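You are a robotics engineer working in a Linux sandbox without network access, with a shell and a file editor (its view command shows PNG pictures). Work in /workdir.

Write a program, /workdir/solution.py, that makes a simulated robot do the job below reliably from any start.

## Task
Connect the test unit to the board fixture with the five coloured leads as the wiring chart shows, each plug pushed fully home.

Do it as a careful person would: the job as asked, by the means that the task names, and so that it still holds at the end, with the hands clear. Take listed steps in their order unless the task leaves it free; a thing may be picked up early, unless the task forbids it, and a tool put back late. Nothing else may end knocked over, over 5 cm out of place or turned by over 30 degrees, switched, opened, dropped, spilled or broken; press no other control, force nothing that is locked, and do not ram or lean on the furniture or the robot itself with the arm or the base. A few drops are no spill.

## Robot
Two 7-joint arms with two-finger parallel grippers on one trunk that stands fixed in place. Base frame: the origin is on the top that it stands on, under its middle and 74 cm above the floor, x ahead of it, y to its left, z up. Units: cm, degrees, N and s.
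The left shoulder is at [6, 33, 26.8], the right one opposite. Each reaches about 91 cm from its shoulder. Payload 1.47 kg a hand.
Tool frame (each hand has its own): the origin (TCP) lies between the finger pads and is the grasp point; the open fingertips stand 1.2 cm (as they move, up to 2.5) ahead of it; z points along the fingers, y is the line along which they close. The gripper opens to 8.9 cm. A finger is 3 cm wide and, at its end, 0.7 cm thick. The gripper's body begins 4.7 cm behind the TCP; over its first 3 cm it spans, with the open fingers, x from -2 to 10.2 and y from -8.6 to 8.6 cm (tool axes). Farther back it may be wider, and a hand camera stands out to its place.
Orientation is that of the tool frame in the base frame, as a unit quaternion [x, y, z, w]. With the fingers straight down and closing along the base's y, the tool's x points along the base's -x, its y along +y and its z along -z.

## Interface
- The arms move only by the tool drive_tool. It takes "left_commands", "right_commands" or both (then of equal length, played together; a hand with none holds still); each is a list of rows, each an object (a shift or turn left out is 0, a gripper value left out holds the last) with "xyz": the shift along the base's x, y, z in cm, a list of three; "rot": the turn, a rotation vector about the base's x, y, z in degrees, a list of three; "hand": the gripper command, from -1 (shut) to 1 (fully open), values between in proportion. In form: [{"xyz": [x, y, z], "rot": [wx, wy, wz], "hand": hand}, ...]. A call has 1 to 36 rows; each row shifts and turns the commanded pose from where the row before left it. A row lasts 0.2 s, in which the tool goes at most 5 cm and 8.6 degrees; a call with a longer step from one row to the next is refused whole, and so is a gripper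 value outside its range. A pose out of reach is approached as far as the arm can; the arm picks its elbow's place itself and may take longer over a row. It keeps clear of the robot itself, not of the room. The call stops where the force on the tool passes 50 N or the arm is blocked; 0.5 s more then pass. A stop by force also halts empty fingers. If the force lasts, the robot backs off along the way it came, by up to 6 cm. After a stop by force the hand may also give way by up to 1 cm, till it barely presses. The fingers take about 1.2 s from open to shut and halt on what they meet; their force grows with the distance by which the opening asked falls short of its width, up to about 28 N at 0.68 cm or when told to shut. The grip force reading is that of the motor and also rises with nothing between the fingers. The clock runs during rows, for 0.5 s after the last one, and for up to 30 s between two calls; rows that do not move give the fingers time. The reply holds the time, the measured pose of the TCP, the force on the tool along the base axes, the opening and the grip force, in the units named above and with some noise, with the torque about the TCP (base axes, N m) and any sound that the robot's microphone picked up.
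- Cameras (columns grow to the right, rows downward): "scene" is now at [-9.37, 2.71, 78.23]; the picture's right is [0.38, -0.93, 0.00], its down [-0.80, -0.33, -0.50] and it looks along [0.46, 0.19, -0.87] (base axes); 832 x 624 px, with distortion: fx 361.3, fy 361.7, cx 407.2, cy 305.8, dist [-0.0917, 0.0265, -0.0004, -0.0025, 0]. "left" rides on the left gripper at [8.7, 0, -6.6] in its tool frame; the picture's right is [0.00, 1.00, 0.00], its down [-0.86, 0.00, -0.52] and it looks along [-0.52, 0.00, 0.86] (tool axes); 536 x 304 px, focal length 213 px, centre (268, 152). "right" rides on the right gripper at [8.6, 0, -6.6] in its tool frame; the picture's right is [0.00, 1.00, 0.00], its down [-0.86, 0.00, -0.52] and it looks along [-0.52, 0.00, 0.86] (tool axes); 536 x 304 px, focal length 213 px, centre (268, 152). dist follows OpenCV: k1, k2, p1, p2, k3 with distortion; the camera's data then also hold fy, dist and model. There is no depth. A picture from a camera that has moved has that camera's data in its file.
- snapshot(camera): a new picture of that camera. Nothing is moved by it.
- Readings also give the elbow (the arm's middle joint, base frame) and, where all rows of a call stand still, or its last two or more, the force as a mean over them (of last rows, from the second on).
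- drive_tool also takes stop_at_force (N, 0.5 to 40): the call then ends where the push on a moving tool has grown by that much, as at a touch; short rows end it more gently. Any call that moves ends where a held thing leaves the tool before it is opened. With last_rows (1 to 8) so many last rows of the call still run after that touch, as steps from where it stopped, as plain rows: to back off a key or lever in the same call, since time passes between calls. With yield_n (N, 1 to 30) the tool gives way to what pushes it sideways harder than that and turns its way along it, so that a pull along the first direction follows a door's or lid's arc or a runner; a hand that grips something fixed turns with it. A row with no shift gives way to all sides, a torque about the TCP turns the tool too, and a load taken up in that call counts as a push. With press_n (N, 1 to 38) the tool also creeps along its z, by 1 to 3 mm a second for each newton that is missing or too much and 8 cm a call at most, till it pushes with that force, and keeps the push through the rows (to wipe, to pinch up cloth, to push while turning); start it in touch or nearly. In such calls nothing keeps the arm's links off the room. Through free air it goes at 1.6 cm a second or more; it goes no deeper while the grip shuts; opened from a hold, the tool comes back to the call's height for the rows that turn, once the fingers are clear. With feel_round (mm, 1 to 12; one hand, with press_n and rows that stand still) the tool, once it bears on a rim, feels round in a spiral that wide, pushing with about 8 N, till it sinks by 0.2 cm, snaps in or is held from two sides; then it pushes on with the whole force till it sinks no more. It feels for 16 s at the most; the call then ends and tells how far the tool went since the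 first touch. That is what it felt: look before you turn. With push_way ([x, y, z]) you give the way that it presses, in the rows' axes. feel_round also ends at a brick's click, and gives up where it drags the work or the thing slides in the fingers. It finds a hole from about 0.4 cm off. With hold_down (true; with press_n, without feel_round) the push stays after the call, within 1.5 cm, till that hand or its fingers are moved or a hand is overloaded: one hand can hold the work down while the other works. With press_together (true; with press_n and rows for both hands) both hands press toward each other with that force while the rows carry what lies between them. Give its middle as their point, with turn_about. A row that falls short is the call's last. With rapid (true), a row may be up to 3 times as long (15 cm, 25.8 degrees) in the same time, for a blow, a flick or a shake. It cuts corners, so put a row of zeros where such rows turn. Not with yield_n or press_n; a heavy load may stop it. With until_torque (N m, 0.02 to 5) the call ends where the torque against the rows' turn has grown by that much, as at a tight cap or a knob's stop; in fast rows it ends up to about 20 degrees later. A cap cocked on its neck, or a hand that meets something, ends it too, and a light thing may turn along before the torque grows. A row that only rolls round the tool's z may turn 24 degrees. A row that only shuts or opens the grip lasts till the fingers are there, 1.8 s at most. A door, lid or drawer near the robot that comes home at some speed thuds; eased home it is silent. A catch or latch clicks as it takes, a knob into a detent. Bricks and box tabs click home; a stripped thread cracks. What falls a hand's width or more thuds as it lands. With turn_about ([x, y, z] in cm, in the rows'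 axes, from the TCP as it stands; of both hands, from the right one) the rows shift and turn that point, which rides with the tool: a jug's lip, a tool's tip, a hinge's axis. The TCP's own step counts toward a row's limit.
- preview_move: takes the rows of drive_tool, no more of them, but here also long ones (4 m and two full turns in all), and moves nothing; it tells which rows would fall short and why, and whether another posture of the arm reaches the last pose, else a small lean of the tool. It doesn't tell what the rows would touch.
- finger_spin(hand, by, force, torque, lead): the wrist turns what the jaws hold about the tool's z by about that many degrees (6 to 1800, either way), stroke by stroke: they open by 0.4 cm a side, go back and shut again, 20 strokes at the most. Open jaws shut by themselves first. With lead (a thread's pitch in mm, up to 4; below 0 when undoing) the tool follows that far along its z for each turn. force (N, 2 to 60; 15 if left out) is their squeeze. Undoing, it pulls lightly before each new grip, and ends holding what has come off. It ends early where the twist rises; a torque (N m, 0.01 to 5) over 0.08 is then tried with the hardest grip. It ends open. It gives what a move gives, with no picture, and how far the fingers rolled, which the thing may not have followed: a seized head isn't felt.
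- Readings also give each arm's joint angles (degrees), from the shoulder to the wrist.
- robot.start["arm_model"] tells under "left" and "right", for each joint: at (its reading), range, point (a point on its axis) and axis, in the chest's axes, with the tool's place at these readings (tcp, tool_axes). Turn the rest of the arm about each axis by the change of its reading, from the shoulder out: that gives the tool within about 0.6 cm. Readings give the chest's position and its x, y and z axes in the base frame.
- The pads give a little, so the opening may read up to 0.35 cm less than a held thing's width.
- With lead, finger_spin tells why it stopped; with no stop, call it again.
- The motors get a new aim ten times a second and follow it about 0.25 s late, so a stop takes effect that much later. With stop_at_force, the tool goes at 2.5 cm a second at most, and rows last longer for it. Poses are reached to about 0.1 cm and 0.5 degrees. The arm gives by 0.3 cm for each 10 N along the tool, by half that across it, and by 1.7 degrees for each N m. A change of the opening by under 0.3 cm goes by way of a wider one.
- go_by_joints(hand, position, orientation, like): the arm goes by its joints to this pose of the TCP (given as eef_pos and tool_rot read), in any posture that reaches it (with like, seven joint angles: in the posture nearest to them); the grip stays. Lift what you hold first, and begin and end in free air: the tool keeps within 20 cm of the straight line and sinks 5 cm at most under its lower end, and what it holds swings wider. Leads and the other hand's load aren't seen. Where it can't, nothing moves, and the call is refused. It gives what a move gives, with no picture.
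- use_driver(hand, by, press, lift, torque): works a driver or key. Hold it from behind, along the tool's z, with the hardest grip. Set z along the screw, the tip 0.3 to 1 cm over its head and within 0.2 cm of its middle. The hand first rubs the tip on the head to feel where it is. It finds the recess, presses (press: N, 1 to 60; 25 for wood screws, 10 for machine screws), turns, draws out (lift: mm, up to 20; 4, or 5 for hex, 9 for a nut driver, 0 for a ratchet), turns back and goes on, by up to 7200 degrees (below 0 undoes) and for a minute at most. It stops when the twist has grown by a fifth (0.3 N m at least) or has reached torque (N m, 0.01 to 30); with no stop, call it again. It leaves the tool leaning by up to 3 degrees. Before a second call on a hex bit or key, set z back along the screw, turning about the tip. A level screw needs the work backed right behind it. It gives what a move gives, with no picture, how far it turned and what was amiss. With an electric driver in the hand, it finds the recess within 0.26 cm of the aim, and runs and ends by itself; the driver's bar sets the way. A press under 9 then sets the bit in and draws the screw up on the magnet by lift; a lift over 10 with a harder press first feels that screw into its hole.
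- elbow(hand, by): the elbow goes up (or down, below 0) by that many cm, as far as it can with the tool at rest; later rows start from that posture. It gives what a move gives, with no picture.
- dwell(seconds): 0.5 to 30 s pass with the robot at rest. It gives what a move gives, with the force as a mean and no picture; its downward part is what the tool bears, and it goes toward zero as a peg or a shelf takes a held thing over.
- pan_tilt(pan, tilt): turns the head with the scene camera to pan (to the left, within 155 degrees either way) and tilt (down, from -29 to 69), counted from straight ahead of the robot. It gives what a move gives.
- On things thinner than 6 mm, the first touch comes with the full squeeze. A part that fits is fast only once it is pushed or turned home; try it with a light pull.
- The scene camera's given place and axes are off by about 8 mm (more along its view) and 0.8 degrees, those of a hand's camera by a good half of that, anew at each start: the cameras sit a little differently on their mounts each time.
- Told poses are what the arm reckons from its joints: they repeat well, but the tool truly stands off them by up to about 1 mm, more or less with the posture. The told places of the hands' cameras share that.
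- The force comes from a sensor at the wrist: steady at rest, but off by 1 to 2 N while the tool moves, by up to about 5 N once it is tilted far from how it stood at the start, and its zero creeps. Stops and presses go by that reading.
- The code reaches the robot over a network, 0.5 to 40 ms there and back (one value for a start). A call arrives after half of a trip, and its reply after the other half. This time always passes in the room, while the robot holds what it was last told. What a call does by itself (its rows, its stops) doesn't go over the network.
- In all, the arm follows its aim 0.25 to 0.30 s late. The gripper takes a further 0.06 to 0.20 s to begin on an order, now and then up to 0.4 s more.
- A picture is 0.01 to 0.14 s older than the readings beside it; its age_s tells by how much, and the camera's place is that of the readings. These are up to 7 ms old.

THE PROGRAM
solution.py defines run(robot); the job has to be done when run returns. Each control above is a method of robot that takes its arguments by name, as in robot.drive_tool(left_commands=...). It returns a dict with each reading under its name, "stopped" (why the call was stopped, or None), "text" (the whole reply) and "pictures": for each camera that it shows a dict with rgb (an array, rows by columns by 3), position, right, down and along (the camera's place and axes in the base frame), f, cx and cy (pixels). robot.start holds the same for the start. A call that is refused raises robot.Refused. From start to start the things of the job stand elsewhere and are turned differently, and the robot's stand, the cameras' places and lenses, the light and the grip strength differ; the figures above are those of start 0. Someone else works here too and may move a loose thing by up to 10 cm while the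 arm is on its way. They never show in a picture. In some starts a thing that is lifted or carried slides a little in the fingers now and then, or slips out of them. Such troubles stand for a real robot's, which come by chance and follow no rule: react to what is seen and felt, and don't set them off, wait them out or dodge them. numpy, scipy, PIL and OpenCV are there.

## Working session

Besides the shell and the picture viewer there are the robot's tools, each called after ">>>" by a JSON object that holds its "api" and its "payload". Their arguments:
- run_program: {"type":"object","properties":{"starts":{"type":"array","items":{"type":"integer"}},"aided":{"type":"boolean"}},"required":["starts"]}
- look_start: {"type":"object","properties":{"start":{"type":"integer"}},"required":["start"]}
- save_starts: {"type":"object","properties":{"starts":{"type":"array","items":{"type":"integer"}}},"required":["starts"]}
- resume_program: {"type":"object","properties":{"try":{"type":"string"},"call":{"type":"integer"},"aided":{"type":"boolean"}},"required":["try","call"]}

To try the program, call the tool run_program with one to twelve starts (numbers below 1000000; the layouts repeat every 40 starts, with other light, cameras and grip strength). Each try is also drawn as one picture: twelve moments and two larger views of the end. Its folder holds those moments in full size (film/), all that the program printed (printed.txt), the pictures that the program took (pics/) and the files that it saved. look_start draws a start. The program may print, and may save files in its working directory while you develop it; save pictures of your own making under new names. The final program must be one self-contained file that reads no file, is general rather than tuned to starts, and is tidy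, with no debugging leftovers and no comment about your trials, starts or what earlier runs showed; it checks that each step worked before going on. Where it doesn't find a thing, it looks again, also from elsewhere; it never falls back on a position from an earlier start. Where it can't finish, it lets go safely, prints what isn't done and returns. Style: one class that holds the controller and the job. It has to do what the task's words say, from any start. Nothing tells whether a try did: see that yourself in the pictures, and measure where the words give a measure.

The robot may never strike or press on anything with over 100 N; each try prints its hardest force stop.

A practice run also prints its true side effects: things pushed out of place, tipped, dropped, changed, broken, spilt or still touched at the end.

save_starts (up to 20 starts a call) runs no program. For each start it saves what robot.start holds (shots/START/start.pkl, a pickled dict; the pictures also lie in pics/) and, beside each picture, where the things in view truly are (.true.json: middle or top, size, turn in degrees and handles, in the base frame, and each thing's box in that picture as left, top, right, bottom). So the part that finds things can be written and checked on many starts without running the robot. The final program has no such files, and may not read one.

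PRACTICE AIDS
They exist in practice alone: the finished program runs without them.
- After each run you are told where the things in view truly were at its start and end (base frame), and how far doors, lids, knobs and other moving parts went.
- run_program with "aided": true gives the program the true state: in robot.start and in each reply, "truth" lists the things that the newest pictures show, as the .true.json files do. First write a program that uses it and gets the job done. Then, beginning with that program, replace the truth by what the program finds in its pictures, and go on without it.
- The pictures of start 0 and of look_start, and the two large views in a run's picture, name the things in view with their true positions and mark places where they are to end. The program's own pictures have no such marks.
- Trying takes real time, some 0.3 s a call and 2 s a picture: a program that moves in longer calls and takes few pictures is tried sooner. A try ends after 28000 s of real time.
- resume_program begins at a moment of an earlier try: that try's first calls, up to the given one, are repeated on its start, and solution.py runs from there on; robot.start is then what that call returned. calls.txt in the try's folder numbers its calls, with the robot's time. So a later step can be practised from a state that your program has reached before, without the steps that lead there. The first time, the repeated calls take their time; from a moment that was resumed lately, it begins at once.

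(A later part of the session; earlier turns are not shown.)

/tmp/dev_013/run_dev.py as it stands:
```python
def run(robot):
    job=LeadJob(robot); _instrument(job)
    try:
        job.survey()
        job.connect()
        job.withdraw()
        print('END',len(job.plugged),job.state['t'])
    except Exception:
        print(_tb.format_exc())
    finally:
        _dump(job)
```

```bash
cd /workdir/dev && cat p6_see.py p7_plan.py; cat run_dev.py ed.py
```

```text
    # ------------------------------------------------------------ seeing the leads

    def map_points(self, height):
        return plane_grid(self.world(0, 0, height), direction(self.yaw), direction(self.yaw - 90), MAP_U, MAP_N)

    def on_open_bench(self, points):
        """Which points are clear of the boxes and of the robot's own feet."""
        local = self.bench(points)
        clear = (np.abs(local[..., 0]) > self.box_reach()) | (local[..., 1] > -0.4)
        return clear & (local[..., 1] < BENCH_EDGE) & (self.foot_distance(points) > FOOT_RADIUS + 0.7)

    def foot_distance(self, points):
        """How far points are from the nearest of the head's mast and the two arms' bases."""
        feet = [np.zeros(3)] + [self.model[hand]["point"][0] for hand in HANDS]
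        return np.min([np.linalg.norm((points - foot - self.chest)[..., :2], axis=-1) for foot in feet], axis=0)

    def box_reach(self):
        return self.bench(self.rows["left"][1][:3])[0] + BOX_HALF_WIDTH

    def study(self, view, distance):
        """Add to a hand camera's view where it sees past the fingers and where each lead's colour shows."""
        view["free"] = ~finger_mask(view)
        points = self.map_points(0)[::4, ::4]
        pixels = project(view, points)
        local = self.bench(points)
        plain = in_picture(view, pixels) & (local[..., 1] > 1) & (local[..., 1] < 24) & self.on_open_bench(points)
        plain &= sample(view["free"].astype(np.float32), pixels) > 0.99
        colours = sample(view["rgb"], pixels)[plain] if plain.sum() > 30 else view["rgb"][view["free"]]
        view["cover"] = coverage(view["rgb"], np.median(colours, axis=0), view["focal"][0] / distance)
        return view

    def lead_map(self, view, height):
        """The view's colours on a level grid over the bench, and which cells it sees."""
        points = self.map_points(height)
        pixels = project(view, points)
        seen = in_picture(view, pixels, 1) & self.on_open_bench(points)
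        seen &= sample(view["free"].astype(np.float32), pixels) > 0.99
        return np.array([sample(layer, pixels) * seen for layer in view["cover"]]), seen

    def find_plugs(self, view, colours):
        """The plugs of these colours that a view shows lying on the bench."""
        layers, _ = self.lead_map(view, BODY_HALF)
        points = self.map_points(BODY_HALF)
        plugs = []
        for colour in colours:
            solid = (layers[COLOURS.index(colour)] > 0.5).astype(np.uint8)
            bulk = cv2.GaussianBlur(solid.astype(np.float32), (0, 0), 0.65 / MAP_STEP)
            peaks = np.argwhere((bulk > 0.47) & (bulk == ndimage.maximum_filter(bulk, int(3 / MAP_STEP))))
            for i, j in sorted(peaks.tolist(), key=lambda peak: -bulk[tuple(peak)])[:4]:
                near = np.linalg.norm(points - points[i, j], axis=2)
                tail = points[(solid > 0) & (near > 2.3) & (near < 4.0)]
                ways = [bearing(points[i, j] - spot) for spot in tail]
                headings = [max(ways, key=lambda way: np.sum(np.abs(wrap(np.array(ways) - way)) < 15))] if ways else []
                plug = fit_lying(view, colour, points[i, j], headings or [self.yaw])
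                if plug["overlap"] < 0.82:
                    plug = fit_lying(view, colour, points[i, j], plug["heading"] + np.arange(0, 360, 60))
                if plug["overlap"] > 0.55:
                    plugs.append(plug)
        return plugs

    def on_map(self, layer, points):
        local = self.bench(points)
        cells = np.reshape([local[..., 1] - MAP_N[0], local[..., 0] - MAP_U[0]], (2, -1)) / MAP_STEP
        return ndimage.map_coordinates(layer, cells, order=1, mode="nearest").reshape(local.shape[:-1])

    def cable_map(self, colour):
        """The map of one lead, with a blurred and faint cable brought up to strength."""
        layer = self.layers[COLOURS.index(colour)]
        return layer / ndimage.maximum_filter(layer, 7).clip(0.55, 1)

    def distance_to(self, colours):
        """A map of the distance to the nearest lead of these colours."""
        leads = self.layers[[COLOURS.index(colour) for colour in colours]].max(axis=0)
        return ndimage.distance_transform_edt(cv2.GaussianBlur(leads, (0, 0), 0.8) < 0.35) * MAP_STEP

    def room(self, colour):
        return self.distance_to([other for other in COLOURS if other != colour])

    def socket(self, hand, colour, box):
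        """The mouth of a lead's socket in a box, as this hand has measured it, and the way into it."""
        row = self.rows[hand][box]
        return socket_places(row)[self.wiring[colour][box]], direction(row[3] + 90)

    def seated_pixels(self, view, colour, box):
        """Pixels along the plug that sits in a socket."""
        mouth, inward = self.socket(HANDS[box], colour, box)
        return project(view, mouth - np.outer(np.linspace(1.0, 3.0, 12), inward))

    def standing_out(self, view, colour, box):
        """How far a plug stands out from being home in its socket, or None if the view shows no plug there."""
        mouth, inward = self.socket(HANDS[box], colour, box)
        axes = plug_axes(bearing(inward))
        gap, overlap = fit_outline([view], colour, lambda x: (mouth - inward * (BODY_LENGTH / 2 + x[0]), axes),
                                   [0.0], np.ones(1))
        print("seated", colour, box, round(gap[0], 2), round(overlap, 2))  # DEV
        return gap[0] if overlap > 0.55 and -0.5 < gap[0] < PIN_LENGTH else None

    def note_leads(self, view, candidates):
        """Add what a view shows to the map of the leads and to the list of possible plugs."""
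        layers, seen = self.lead_map(view, CABLE_RADIUS)
        distance = np.where(seen, np.linalg.norm(self.map_points(0) - view["at"], axis=2), np.inf)
        self.layers = np.where(distance < self.map_range, layers, self.layers).astype(np.float32)
        self.map_range = np.minimum(distance, self.map_range)
        for plug in self.find_plugs(view, [colour for colour in COLOURS if self.free_ends(colour)]):
            pixel = project(view, plug["at"])
            seated = [self.seated_pixels(view, colour, box) for colour, box in self.plugged if colour == plug["colour"]]
            if in_picture(view, pixel, 18) and all(np.linalg.norm(line - pixel, axis=1).min() > 12 for line in seated):
                plug["merit"] = plug["overlap"] - 0.008 * np.linalg.norm(plug["at"] - view["at"])
                plug["hidden"] = overlaid(view, plug)
                candidates.append(plug)

    def free_ends(self, colour):
        return [box for box in (0, 1) if (colour, box) not in self.plugged]

    def sort_plugs(self, candidates):
        """Keep the best candidates, one for each end that is not plugged in, and give each its box."""
        self.loose = []
        for colour in COLOURS:
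            boxes, kept = self.free_ends(colour), []
            taken = [place for shade, place in self.phantoms if shade == colour]
            for plug in sorted(candidates, key=lambda plug: -plug["merit"]):
                if plug["colour"] == colour and all(np.linalg.norm(plug["at"] - place) > 3.5 for place in taken):
                    kept.append(plug)
                    taken.append(plug["at"])
            kept = sorted(kept[:len(boxes)], key=lambda plug: self.bench(plug["at"])[0])
            if len(kept) == 1 and self.bench(kept[0]["at"])[0] > 0:
                boxes.reverse()
            self.loose += [dict(plug, box=box) for plug, box in zip(kept, boxes)]
        return len(self.loose) + len(self.plugged) == 2 * len(COLOURS)

    def take_stock(self):
        """Look over the bench for the loose plugs and the cables."""
        self.withdraw()
        views = [self.study(self.look(hand), 33) for hand in HANDS]
        self.layers = np.zeros((len(COLOURS), len(MAP_N), len(MAP_U)), np.float32)
        self.map_range = np.full(self.layers.shape[1:], np.inf)
        candidates = []
        for view in views:
            self.note_leads(view, candidates)
        for hand, u, n, z, swing in (("right", -16, 10, 18, 0), ("left", 16, 10, 18, 0),
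                                     ("right", -28, 12, 22, 40), ("left", 34, 8, 22, -20)):
            if self.sort_plugs(candidates):
                return
            self.move(hand, self.facing(u, n, z, swing), rest=2)
            self.note_leads(self.study(self.look(hand), z + 9), candidates)
            self.go_home(hand)
        if not self.sort_plugs(candidates):
            self.phantoms, self.in_doubt = [], True

    # ------------------------------------------------------------ planning

    def clearance(self, pose, but=None, opening=GRASP_OPENING):
        """How far the hand stays from the boxes, the robot's feet and the plugs, bar one that it is after."""
        points = pose[:3] + HAND_POINTS[opening] @ tool_axes(pose).T
        local = self.bench(points)
        gaps = [self.foot_distance(points) - np.where(points[:, 2] < BOX_HEIGHT, FOOT_RADIUS, FOOT_RADIUS - 2)]
        for box, hand in enumerate(HANDS):
            u = self.bench(self.rows[hand][box][:3])[0]
            left, right = u - BOX_HALF_WIDTH, u + BOX_HALF_WIDTH
            gaps.append(block_distance(local, (left, -BOX_DEPTH, -9), (right, 0, BOX_HEIGHT)))
        gaps.append(block_distance(local, (left + 3, -BOX_DEPTH, -9), (right - 3, -1.5, BOARD_HEIGHT)))
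        for colour, box in self.plugged:
            u = self.bench(self.socket(HANDS[box], colour, box)[0])[0]
            gaps.append(block_distance(local, (u - BODY_HALF, 0, -9), (u + BODY_HALF, 5.5, SOCKET_HEIGHT + BODY_HALF)))
        for plug in self.loose:
            if but is None or (plug["colour"], plug["box"]) != (but["colour"], but["box"]):
                own = (points - plug["at"]) @ plug_axes(plug["heading"])
                gaps.append(block_distance(own, (-2.3, -0.5, -9), (2.6, 0.5, BODY_HALF)))
        return np.min(gaps)

    def fits(self, hand, pose, but=None, opening=GRASP_OPENING):
        """Whether the hand can come down along its fingers to a pose."""
        way_down = [pose, raised(pose, pose[2] + 3), raised(pose, HOVER_HEIGHT)]
        return (all(self.clearance(step, but, opening) > 0.15 for step in way_down)
                and all(self.posture(hand, step) is not None for step in (pose, raised(pose, HOVER_HEIGHT + 4))))

    def lowered(self, pose, room, gap):
        """The pose moved along the fingers until their tips are a gap above the bench, and above any other cable."""
        axes = tool_axes(pose)
        tips = pose[:3] + TIP_POINTS @ axes.T
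        floor = np.where(self.on_map(room, tips) < 0.2, 2 * CABLE_RADIUS + 0.07, gap)
        return raised(pose, pose[2] + (floor - tips[:, 2]).max())

    def plug_grasp(self, plug, room, style):
        """The pose that grasps a plug in a style (flip, pitch, roll), or None if the hand has no room for it."""
        flip, pitch, roll = style
        pose = np.r_[plug["at"], plug["heading"] + flip, pitch, roll]
        pose[:3] += tool_axes(pose) @ [0 if flip else GRASP_SETBACK, 0, -2.2]
        pose = self.lowered(pose, room, 0.05 if roll else 0.18)
        depth = (plug["at"] - pose[:3]) @ tool_axes(pose)[:, 2]
        return pose if depth < TIP_AHEAD + 0.16 and self.clearance(pose, plug) > 0.15 else None

    def plugging_hand(self, plug):
        """The hand nearer to the plug's box; after every third failure the other one takes its turn."""
        return HANDS[(plug["box"] + self.faults[plug["colour"], plug["box"]] // 3) % 2]

    def grasps(self, plug):
        """The best few ways to grasp a plug, as (hand, style, pose)."""
        room = self.room(plug["colour"])
        first = self.plugging_hand(plug)
        found = []
        for flip, pitch, roll in itertools.product((0, 180), (0, 14, -12), (0, 8, -8, 13, -13, 18, -18)):
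            pose = self.plug_grasp(plug, room, (flip, pitch, roll))
            if pose is not None:
                penalty = (abs(roll) + abs(pitch)) / 5 + 8 * (flip > 0 or pitch < 0)
                found += [(penalty + 8 * (hand != first), hand, (flip, pitch, roll), pose) for hand in HANDS]
        ranked = [grasp[1:] for grasp in sorted(found, key=lambda grasp: grasp[0])]
        return list(itertools.islice((grasp for grasp in ranked if self.fits(grasp[0], grasp[2], plug)), 8))

    def anchor(self, colour, box):
        """Where a lead's cable is free to bend once it is plugged into a box."""
        mouth, inward = self.socket(HANDS[box], colour, box)
        return (mouth - 7 * inward) * [1, 1, 0]

    def other_end(self, plug):
        """Where the lead's other end is, if that is known, and whether it is plugged in."""
        if (plug["colour"], 1 - plug["box"]) in self.plugged:
            return self.anchor(plug["colour"], 1 - plug["box"]), True
        others = [other["at"] for other in self.loose
                  if other["colour"] == plug["colour"] and other["box"] != plug["box"]]
        return (others[0] if others else None), False

    def ends_over(self, plug):
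        """The leads that pass within a finger's reach of a plug, nearest first, each by its end on that side."""
        body = plug["at"] + np.outer(np.linspace(-1.5, 2.5, 9), direction(plug["heading"]))
        gaps = sorted((self.on_map(self.distance_to([colour]), body).mean(), colour)
                      for colour in COLOURS if colour != plug["colour"])
        return [(colour, int(self.bench(plug["at"])[0] > 0)) for gap, colour in gaps if gap < 2.0]

    def setbacks(self, plug):
        return noted(self.misses + self.pulls, plug)

    def urgency(self, plug):
        """Low for a plug that later leads would bury and whose plugging in spoils nothing for the others."""
        u, n, _ = self.bench(plug["at"])
        cost = n + max(abs(u) - 20, 0)
        anchor = self.anchor(plug["colour"], plug["box"])
        end, fixed = self.other_end(plug)
        if end is not None and not fixed:
            dragged = trailed(end, anchor, LEAD_LENGTH - 7)
            pull = np.linalg.norm((dragged - end)[:2])
            cost += 0.4 * pull + 12 * (pull > 2 and self.bench(dragged)[1] < 8)
        onward = self.world(0, 14, 0) if end is None else end
        mouth = self.socket(HANDS[plug["box"]], plug["colour"], plug["box"])[0] * [1, 1, 0]
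        hanging = np.r_[np.linspace(mouth, anchor, 6), np.linspace(anchor, anchor + 12 * unit(onward - anchor), 8)]
        for other in self.loose:
            cost += 25 * (other is not plug and np.linalg.norm(hanging - other["at"], axis=1).min() < 4.5)
        return cost + 6 * self.setbacks(plug) + 3 * self.faults[plug["colour"], plug["box"]] + 15 * plug["hidden"]

    def open_ground(self, points, room):
        """How good places are for a plug to lie: clear of other leads, of the boxes and of the bench's edge."""
        u, n, _ = np.moveaxis(self.bench(points), -1, 0)
        inside = np.minimum.reduce([n - 13, BENCH_EDGE - 8 - n, 34 - np.abs(u), self.foot_distance(points) - 19])
        return np.minimum(self.on_map(room, points), 2.6) + 0.6 * np.minimum(inside, 0)

    def cable_grasps(self, plug):
        """Places to pinch a plug's cable, nearest to the plug first, as (hand, pose)."""
        own = self.cable_map(plug["colour"])
        ridge = cv2.GaussianBlur(own, (0, 0), 0.25 / MAP_STEP)
        points = self.map_points(CABLE_RADIUS)
        strand = points[own > 0.4]
        crest = (ridge > 0.25) & (ridge == ndimage.maximum_filter(ridge, (7, 1))) | \
                (ridge > 0.25) & (ridge == ndimage.maximum_filter(ridge, (1, 7)))
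        room = self.room(plug["colour"])
        end, fixed = self.other_end(plug)
        nearest = 5 + 2 * max(noted(self.pulls, plug) - 1, 0)
        for spot in sorted(points[crest], key=lambda spot: np.linalg.norm(spot - plug["at"])):
            distance = np.linalg.norm(spot - plug["at"])
            near = strand[np.linalg.norm(strand - spot, axis=1) < 2.0]
            if distance < nearest or len(near) < 25 or self.on_map(room, spot) < 1.3:
                continue
            if noted(self.spent_spots, dict(plug, at=spot)):
                continue
            if end is not None and np.linalg.norm(spot - end) < (8 if fixed else 5):
                continue
            _, spread, ways = np.linalg.svd(near - near.mean(axis=0), full_matrices=False)
            if spread[0] < 0.95 * np.sqrt(len(near)) or spread[1] > 0.25 * spread[0]:
                continue
            nearest = distance + 0.7
            hands = HANDS if self.bench(spot)[0] < -4 else HANDS[::-1]
            for hand, flip in itertools.product(hands, (0, 180)):
                pose = self.lowered(np.r_[near.mean(axis=0), bearing(ways[0]) + flip, 0, 0], room, 0.0)
                if pose[2] < TIP_AHEAD + 0.1 and self.fits(hand, pose):
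                    yield hand, pose

    def sweeps(self, plug):
        """Poses, nearest to a plug first, that lean the shut fingertips in between its cable and the boxes."""
        cells = self.bench(self.map_points(0))
        strip = (cells[..., 1] > 0.6) & (cells[..., 1] < 7)
        own = strip & (self.cable_map(plug["colour"]) > 0.4)
        leads = own | strip & (self.layers.max(axis=0) > 0.4)
        for u in sorted(np.arange(-24, 25, 1.5), key=lambda u: abs(u - self.bench(plug["at"])[0])):
            in_line = np.abs(cells[..., 0] - u) < FINGER_HALF
            if (own & in_line).sum() < 20:
                continue
            n = np.percentile(cells[leads & in_line, 1], 5) - 0.35
            spot = self.world(u, max(n, 1.5), 0.12)
            if noted(self.spent_spots, dict(plug, at=spot)) or any(
                    np.linalg.norm(other["at"] - spot) < 4 for other in self.loose):
                continue
            for side, hand in itertools.product((1, -1), HANDS[::-1 if u > -4 else 1]):
                pose = np.r_[spot, self.yaw + 90 + 90 * side, 0, -side * (36 if n < 2.5 else 26)]
                pose[:3] -= tool_axes(pose) @ [0, 0.75 * side, TIP_AHEAD]
                if self.fits(hand, pose, opening=0):
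                    yield hand, spot, pose
def run(robot):
    job=LeadJob(robot); _instrument(job)
    try:
        job.run()
        print('END',len(job.plugged),job.state['t'])
    except Exception:
        print(_tb.format_exc())
    finally:
        _dump(job)
def sub(f,a,b,cnt=1):
    s=open(f).read(); assert a in s,(f,a); open(f,'w').write(s.replace(a,b,cnt))
def between(f,a,b,new):
    s=open(f).read(); i=s.index(a); j=s.index(b,i) if b else len(s); open(f,'w').write(s[:i]+new+s[j:])
```

```bash
cd /workdir/dev && cat p2_leads.py p3_chart.py
```

```text
# ---------------------------------------------------------------- leads and plugs

# Each lead's red, green and blue as multiples of the bench top's.
TINTS = np.array([[1.66, 0.50, 0.43], [1.97, 1.38, 0.34], [0.49, 0.95, 0.51], [0.50, 0.68, 1.15]])


def tip_ahead(opening):
    """How far the fingertips stand ahead of the TCP; they swing on links as they open."""
    return TIP_AHEAD - 5.5 + np.sqrt(5.5 ** 2 - (opening / 2 - 0.83) ** 2)


def finger_blocks(opening):
    """One finger as blocks (x, x, y, y, z, z) in the tool frame."""
    pad, tip = opening / 2, tip_ahead(opening)
    return [(-FINGER_HALF, FINGER_HALF, pad, pad + 0.75, tip - 1.9, tip),
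            (-FINGER_HALF, FINGER_HALF, pad, pad + 1.4, tip - 3.9, tip - 1.9),
            (-1.0, 1.0, pad, pad + 2.0, tip - 4.7, tip - 3.9),
            (-1.0, 1.0, pad, pad + 2.6, tip - 5.4, tip - 4.7),
            (-1.0, 1.0, pad, pad + 3.2, tip - 6.3, tip - 5.4),
            (-1.0, 1.0, pad, pad + 3.8, tip - 7.2, tip - 6.3),
            (-1.0, 1.0, pad + 4.4, pad + 4.85, tip - 7.2, tip - 6.45)]


def block_corners(block):
    return np.array(list(itertools.product(block[0:2], block[2:4], block[4:6])))


def hand_points(opening):
    """Points all over the fingers, the gripper's body, the camera and the motor, in the tool frame."""
    fingers = finger_blocks(opening)
    blocks = fingers + [(x0, x1, -y1, -y0, z0, z1) for x0, x1, y0, y1, z0, z1 in fingers]
    blocks += [(-1, 1, -6.25, 6.25, -7, -4.4), (-2, 3.5, -6, 6, -14, -4.7), (3.5, 10.4, -2.4, 2.4, -10, -4.7),
               (-6, -2, -3, 3, -14, -8.5)]
    edges = [[np.linspace(low, high, int((high - low) / 1.2) + 2) for low, high in np.reshape(block, (3, 2))]
             for block in blocks]
    return np.concatenate([np.stack(np.meshgrid(*edge), axis=-1).reshape(-1, 3) for edge in edges])


HAND_POINTS = {opening: hand_points(opening) for opening in (0, GRASP_OPENING)}
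TIP_POINTS = np.array(list(itertools.product(
    np.linspace(-FINGER_HALF, FINGER_HALF, 9), np.linspace(-1, 1, 11) * (GRASP_OPENING / 2 + 0.75), [TIP_AHEAD])))


def raised(pose, height):
    """The pose drawn back along the fingers until the TCP is at the given height."""
    along = tool_axes(pose)[:, 2]
    return np.r_[pose[:3] + along * (height - pose[2]) / along[2], pose[3:]]


def block_distance(points, low, high):
    beyond = np.maximum(np.array(low) - points, points - np.array(high))
    return np.linalg.norm(np.maximum(beyond, 0), axis=-1) + np.minimum(beyond.max(axis=-1), 0)


def finger_mask(view, grow=2):
    """The pixels of a hand camera's picture that its own fingers cover."""
    mask = np.zeros(view["rgb"].shape[:2], np.uint8)
    place, axes = view["tool"]
    for block in finger_blocks(view["opening"]):
        for side in (1, -1):
            corners = project(view, place + (block_corners(block) * [1, side, 1]) @ axes.T)
            cv2.fillConvexPoly(mask, cv2.convexHull(np.round(corners).astype(np.int32)), 1)
    return cv2.dilate(mask, np.ones((2 * grow + 1,) * 2, np.uint8)) > 0


def coverage(rgb, bench_colour, scale):
    """For each of the five colours, how much of each pixel a lead of that colour covers. Scale is in pixels a cm."""
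    ratio = (cv2.GaussianBlur(rgb.astype(np.float32), (0, 0), 0.5) + 4) / (bench_colour + 4).astype(np.float32)
    level = ratio.mean(axis=2)
    chroma = ratio / level[..., None] - 1
    pure = TINTS / TINTS.mean(axis=1, keepdims=True) - 1
    size = np.linalg.norm(pure, axis=1)
    share = chroma @ (pure / size[:, None]).T.astype(np.float32)
    nearest = share.argmax(axis=2)[..., None] == np.arange(4)
    tinted = np.clip((share / size - 0.2) / 0.6, 0, 1) * nearest

    def disc(size):
        return cv2.getStructuringElement(cv2.MORPH_ELLIPSE, (int(size * scale) | 1,) * 2)

    def against_ground(size):
        ground = cv2.morphologyEx(cv2.GaussianBlur(level, (0, 0), 0.7), cv2.MORPH_CLOSE, disc(size))
        return level / np.minimum(ground, 1.1)

    # Shadows keep the bench's blue cast and are soft; black plastic is neutral, and a cable is a sharp line.
    coloured = np.clip(2 * cv2.dilate(tinted.max(axis=2).astype(np.float32), np.ones((3, 3))), 0, 1)
    warmth = cv2.GaussianBlur(chroma[..., 0] - chroma[..., 2], (0, 0), 0.5)
    plain = ((coloured < 0.1) & (np.abs(level - 1) < 0.3) & (np.abs(warmth) < 0.14)).astype(np.float32)
    window = (int(5 * scale),) * 2
    warmth -= cv2.blur(warmth * plain, window) / (cv2.blur(plain, window) + 0.02)
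    shade = against_ground(3.2)
    solid = np.clip(14 * warmth + 5 * (0.6 - shade), 0, 1) * np.clip((0.9 - shade) / 0.15, 0, 1) * (1 - coloured)
    thin = np.clip((0.82 - against_ground(0.9)) / 0.2, 0, 1) * np.clip((warmth + 0.15) / 0.1, 0, 1) * (1 - coloured)
    bulky = cv2.dilate(cv2.erode((solid > 0.5).astype(np.uint8), disc(0.7)), disc(2.2))
    dark = np.maximum(solid, thin * (1 - bulky) * np.clip((0.85 - level) / 0.15, 0, 1))
    return np.concatenate([tinted.transpose(2, 0, 1), dark[None]]).astype(np.float32)


def plug_hulls():
    """The plug's body, sleeve and first bit of cable as convex point sets: x toward the pin, from the body's middle."""
    def ring(x, radius):
        angle = np.arange(8) * np.pi / 4
        return np.stack([np.full(8, x), radius * np.cos(angle), radius * np.sin(angle)], axis=1)

    half = np.array([BODY_LENGTH / 2, BODY_HALF, BODY_HALF])
    signs = np.array(list(itertools.product((-1, 1), repeat=3)))
    body = np.concatenate([signs * (half - 0.1 * (1 - axis)) for axis in np.eye(3)])
    back, neck = -half[0], -half[0] - SLEEVE_LENGTH
    return [body, np.r_[ring(back, 0.44), ring(neck, 0.3)],
            np.r_[ring(neck, CABLE_RADIUS), ring(neck - 0.8, CABLE_RADIUS)]]


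PLUG_HULLS = plug_hulls()


def plug_axes(heading, pitch=0.0):
    return Rotation.from_euler("ZY", [heading, -pitch], degrees=True).as_matrix()


def outside_outline(view, middle, axes, pixels, hulls=PLUG_HULLS):
    """How many pixels each of the given pixels lies outside a plug's outline; below 0 inside it."""
    distance = np.full(len(pixels), np.inf)
    for hull in hulls:
        corners = project(view, middle + hull @ axes.T)
        outline = corners[cv2.convexHull(corners.astype(np.float32), returnPoints=False)[:, 0]]
        edges = np.roll(outline, -1, axis=0) - outline
        normals = edges[:, ::-1] * [1, -1] / (np.linalg.norm(edges, axis=1, keepdims=True) + 1e-9)
        distance = np.minimum(distance, (pixels @ normals.T - (outline * normals).sum(axis=1)).max(axis=1))
    return distance


def pixels_around(view, middle, axes, margin, usable):
    """The usable pixels on a plug's outline or within a margin (cm) of it."""
    reach = margin * view["focal"][0] / np.linalg.norm(middle - view["at"])
    corners = project(view, middle + np.concatenate(PLUG_HULLS) @ axes.T)
    size = np.array(usable.shape[::-1])
    low = np.clip(corners.min(axis=0) - reach, 0, size).astype(int)
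    high = np.clip(corners.max(axis=0) + reach + 1, 0, size).astype(int)
    pixels = np.argwhere(usable[low[1]:high[1], low[0]:high[0]])[:, ::-1] + low
    return pixels[outside_outline(view, middle, axes, pixels) < reach]


def fit_outline(views, colour, placing, start, spread):
    """Fit placing(x) -> (middle, axes) to a plug's outline in the views. Returns x and the overlap (0 to 1)."""
    x = np.array(start, float)
    index = COLOURS.index(colour)
    for blur, margin in ((4.0, 1.0), (1.6, 0.45)):
        data = []
        for view in views:
            others = np.delete(view["cover"], index, axis=0)[:3 if colour != "black" else 4].max(axis=0)
            pixels = pixels_around(view, *placing(x), margin, view["free"] & (others < 0.4))
            data.append((view, pixels, view["cover"][index][pixels[:, 1], pixels[:, 0]]))
        seen = np.concatenate([part[2] for part in data])
        if len(seen) < 20:
            return x, 0.0

        def drawn(y):
            middle, axes = placing(y)
            return np.concatenate([np.clip(0.5 - outside_outline(view, middle, axes, pixels) / blur, 0, 1)
                                   for view, pixels, _ in data])

        x = x + spread * least_squares(lambda step: np.r_[drawn(x + spread * step) - seen, (x - start) / spread + step],
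                                       np.zeros(len(x)), xtol=1e-3, ftol=1e-4, max_nfev=15).x
    model = drawn(x)
    return x, float(np.minimum(model, seen).sum() / (np.maximum(model, seen).sum() + 1e-6))


def lying(x):
    return np.array([x[0], x[1], BODY_HALF]), plug_axes(x[2])


def fit_lying(view, colour, place, headings):
    """The best of several fits of a plug that lies on the bench: its colour, middle, heading and overlap."""
    fits = [fit_outline([view], colour, lying, [place[0], place[1], heading], np.array([2.0, 2.0, 60.0]))
            for heading in headings]
    x, overlap = max(fits, key=lambda fit: fit[1])
    return {"colour": colour, "at": lying(x)[0], "heading": x[2], "overlap": overlap}


def overlaid(view, plug):
    """How much of a level plug's body another lead hides in a picture; a tint counts double, glare not at all."""
    axes = plug_axes(plug["heading"])
    pixels = pixels_around(view, plug["at"], axes, 0, view["free"])
    pixels = pixels[outside_outline(view, plug["at"], axes, pixels, PLUG_HULLS[:1]) < -2.5]
    if len(pixels) == 0:
        return 0.0
    cover = view["cover"][:, pixels[:, 1], pixels[:, 0]]
    own = COLOURS.index(plug["colour"])
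    foreign = cover[[index for index in range(len(TINTS)) if index != own]].max(axis=0) > 0.4
    brightness = view["rgb"][pixels[:, 1], pixels[:, 0]].max(axis=1)
    black = (cover[own] < 0.3) & (brightness < 0.7 * np.percentile(brightness, 75))
    return float(foreign.mean() + (foreign | black).mean())


def noted(notes, plug):
    """How many of the notes (colour, place) are about this plug where it lies now."""
    return sum(colour == plug["colour"] and np.linalg.norm(place - plug["at"]) < 2.5 for colour, place in notes)


def trailed(end, puller, length):
    """Where a loose end comes to lie when the point a length of cable away from it is taken to puller."""
    reach = np.linalg.norm((end - puller)[..., :2], axis=-1, keepdims=True)
    return puller + (end - puller) * np.minimum(length / (reach + 1e-6), 1)


# ---------------------------------------------------------------- the chart and the labels

# The chart's inks as multiples of its paper's red, green and blue, in the order of COLOURS.
INKS = np.array([[0.88, 0.25, 0.22], [0.98, 0.80, 0.20], [0.22, 0.62, 0.33], [0.18, 0.35, 0.80], [0.25, 0.25, 0.25]])
# Its easel's lean, and the length of a lead's bar on it in rows' heights.
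CHART_LEAN, BAR_LENGTH = 30.0, 3.55
# Words are compared at this size in pixels.
WORD_SIZE = (72, 24)


def rays_through(view, pixels):
    """The lines of sight through pixels of a hand camera's picture."""
    return np.c_[(pixels - view["centre"]) / view["focal"], np.ones(len(pixels))] @ view["axes"].T


def tinted_bars(view):
    """For each colour but black, the slim bars of that ink in a picture, as the lines of sight to their ends."""
    rgb = cv2.GaussianBlur(view["rgb"].astype(np.float32), (0, 0), 0.6)
    paper = cv2.blur(cv2.morphologyEx(rgb, cv2.MORPH_CLOSE, np.ones((21, 21))), (5, 5))
    share = (1 - rgb / (paper + 1)) @ ((1 - INKS) / np.linalg.norm(1 - INKS, axis=1, keepdims=True)).T
    bars = [[] for _ in TINTS]
    for index, found in enumerate(bars):
        inked = (share[..., index] > 0.35) & (share[..., index] > share.max(axis=2) - 1e-6)
        joined = ndimage.binary_dilation(ndimage.binary_opening(inked, np.ones((2, 2))), np.ones((3, 11)))
        labels, _ = ndimage.label(joined)
        for number, box in enumerate(ndimage.find_objects(labels), 1):
            pixels = np.argwhere((labels[box] == number) & inked[box])[:, ::-1] + [box[1].start, box[0].start]
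            if len(pixels) < 80:
                continue
            _, spread, ways = np.linalg.svd(pixels - pixels.mean(axis=0), full_matrices=False)
            along = pixels @ ways[0]
            if spread[0] > 4 * spread[1] and 35 < np.ptp(along) < 220:
                tips = np.array([pixels[np.abs(along - end) < 5].mean(axis=0) for end in (along.min(), along.max())])
                found.append(rays_through(view, tips[np.argsort(-tips[:, 0])]))
    return bars


def chart_rows(view):
    """Find the chart by its bars, one above the other.

    Returns where each colour's bar begins and the sheet's axes, a row's height long, all drawn to
    an arbitrary distance from the camera; or None.
    """
    sheets = []
    for rays in map(np.array, itertools.islice(itertools.product(*tinted_bars(view)), 2000)):
        if rays[..., 2].max() > -0.02:
            continue
        level = rays / -rays[..., 2:]
        across = unit(((level[:, 1] - level[:, 0]) / (level[:, 0] ** 2).sum(axis=1, keepdims=True)).sum(axis=0))
        upward = turn(-CHART_LEAN * across) @ UP
        ends = rays / (rays @ np.cross(upward, across))[..., None]
        lengths = np.linalg.norm(ends[:, 1] - ends[:, 0], axis=1)
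        pitch = np.median(lengths) / BAR_LENGTH
        # The fixture may hide the beginning of one bar.
        ends[lengths.argmin(), 0] = ends[lengths.argmin(), 1] - across * pitch * BAR_LENGTH
        drawn = (ends - ends[:, 0].mean(axis=0)) @ np.array([across, upward]).T / pitch
        heights = drawn[..., 1].mean(axis=1)
        slots = np.round(heights - heights.min()).astype(int)
        misfit = (drawn - [[[0, slot - slots.mean()], [BAR_LENGTH, slot - slots.mean()]] for slot in slots]).std()
        if len(set(slots)) == 4 and slots.max() < 5 and misfit < 0.15:
            sheets.append((misfit, view["at"] + ends[:, 0], across * pitch, upward * pitch, slots))
    if not sheets:
        return None
    _, starts, across, upward, slots = min(sheets, key=lambda sheet: sheet[0])
    line = np.polyfit(slots, starts, 1)
    spare = [line[0] * slot + line[1] for slot in range(slots.max() - 4, 5) if slot not in slots]
    strokes = project(view, np.array(spare)[:, None] + np.outer(np.linspace(0, BAR_LENGTH, 30), across))
    return [*starts, spare[np.percentile(sample(grey(view), strokes), 80, axis=1).argmin()]], across, upward


def writing(view, origin, across, upward, xs, ys):
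    """The writing on a patch of a plane, cropped and brought to a standard size; a blank if none can be seen."""
    blank = np.zeros(np.prod(WORD_SIZE))
    pixels = project(view, plane_grid(origin, across, upward, np.linspace(*xs, 160), np.linspace(*ys, 60)[::-1]))
    if not in_picture(view, pixels).all():
        return blank
    patch = sample(grey(view), pixels)
    ink = np.clip(1 - patch / np.percentile(patch, 80, axis=0).clip(np.median(patch)), 0, 1)
    marks, _ = ndimage.label(ink > 0.5 * np.percentile(ink, 99), np.ones((3, 3)))
    middle = np.isin(marks, marks[22:38]) & (marks > 0)
    if middle.sum() < 40:
        return blank
    crop = ink[ndimage.find_objects(middle.astype(int))[0]]
    crop = cv2.GaussianBlur(cv2.resize(crop, WORD_SIZE, interpolation=cv2.INTER_AREA), (0, 0), 1.5)
    return unit(crop - crop.mean()).ravel()


def chart_entries(view):
    """What the chart says at the two ends of each colour's bar; nothing if the picture doesn't show the chart."""
    sheet = chart_rows(view)
    if sheet is None:
        return []
    starts, across, upward = sheet
    return np.array([[writing(view, start, across, upward, span, (-0.35, 0.65)) for start in starts]
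                     for span in ((-1.5, -0.3), (BAR_LENGTH + 0.25, BAR_LENGTH + 3.36))])


def socket_labels(view, row):
    """What is written over each socket of a row."""
    return np.array([writing(view, place, direction(row[3]), UP, (-1.88, 1.88), (1.15, 3.7))
                     for place in socket_places(row)])


def pair_up(likeness):
    """The best socket for each colour, and by how much that pairing beats the next best."""
    totals = sorted((likeness[range(5), order].sum(), order) for order in itertools.permutations(range(5)))
    return totals[-1][1], totals[-1][0] - totals[-2][0]
```

```bash
cd /workdir && ls; ls -d */027* 2>/dev/null; cat dev/sl.py | head -30
```

```text
__pycache__
dev
pics
runs
shots
solution.py
start0
view
runs/027_start113
runs/027_start201
runs/027_start202
runs/027_start207
runs/027_start215
runs/027_start216
runs/027_start249
runs/027_start72
runs/027_start73
runs/027_start78
# sl.py run [starts..] : compact log
import sys,re,glob
run=int(sys.argv[1]); want=sys.argv[2:]
for d in sorted(glob.glob(f'/workdir/runs/{run:03d}_start*'),key=lambda d:int(d.split('start')[-1])):
    s=d.split('start')[-1]
    if want and s not in want: continue
    out=[];t=0;last=None
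    for l in open(d+'/log.txt').read().split('\n'):
        m=re.match(r'\s*\[([\d.]+)\]',l)
        sq=lambda x:re.sub(r'\s+',' ',x).replace('[ ','[').replace(' ]',']')
        if m:
            t=float(m.group(1))
            for k in ('passed its limit','blocked','left the tool','pop','thud'):
                if k in l: out.append(f' !{k}@{t:.0f}')
            continue
        w=l.split()
        if not w or w[0] in('STOCK','rock','All','over'): continue
        if w[0]=='HANDLE': out.append(f"\n{t:.0f} H {w[1]}{w[2]} "+sq(' '.join(w[3:-1])).replace('(0, 0, 0)','').replace('right','R').replace('left','L'))
        elif w[0]=='closeup':
            if float(w[-2])<.8 or float(w[-1])>.05: out.append(f' cu{w[-2]}/{w[-1]}')
        elif w[0]=='push': out.append(' snap' if w[3]=='snap' else ' NO'+sq(l[l.index('['):l.index(']')+1]))
        elif w[0] in('PULL','ROLL','SWEEP'): out.append(f"\n{t:.0f} "+re.sub(r' (0\.6|2\.5|4\.)\]',']',sq(l)))
        elif w[0]=='seated':
            if float(w[3])>.25 and float(w[4])>.3 or .3<float(w[4])<.72: out.append(' '+l)
        elif w[0] in('chart','END') or l.startswith('Trace') : out.append('\n'+l)
        else: out.append(' '+sq(l))
    txt=''.join(out); L=txt.split('\n')
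    if not want:
        n=sum(bool(re.fullmatch(r'\d+ H \w+ \[[^]]*\] [RL] (\([^)]*\))? ?snap',x)) for x in L)
        L=[x for x in L if not re.fullmatch(r'\d+ H \w+ \[[^]]*\] [RL] (\([^)]*\))? ?snap',x) and not x.startswith('chart')]+[f'({n} plain)']
```

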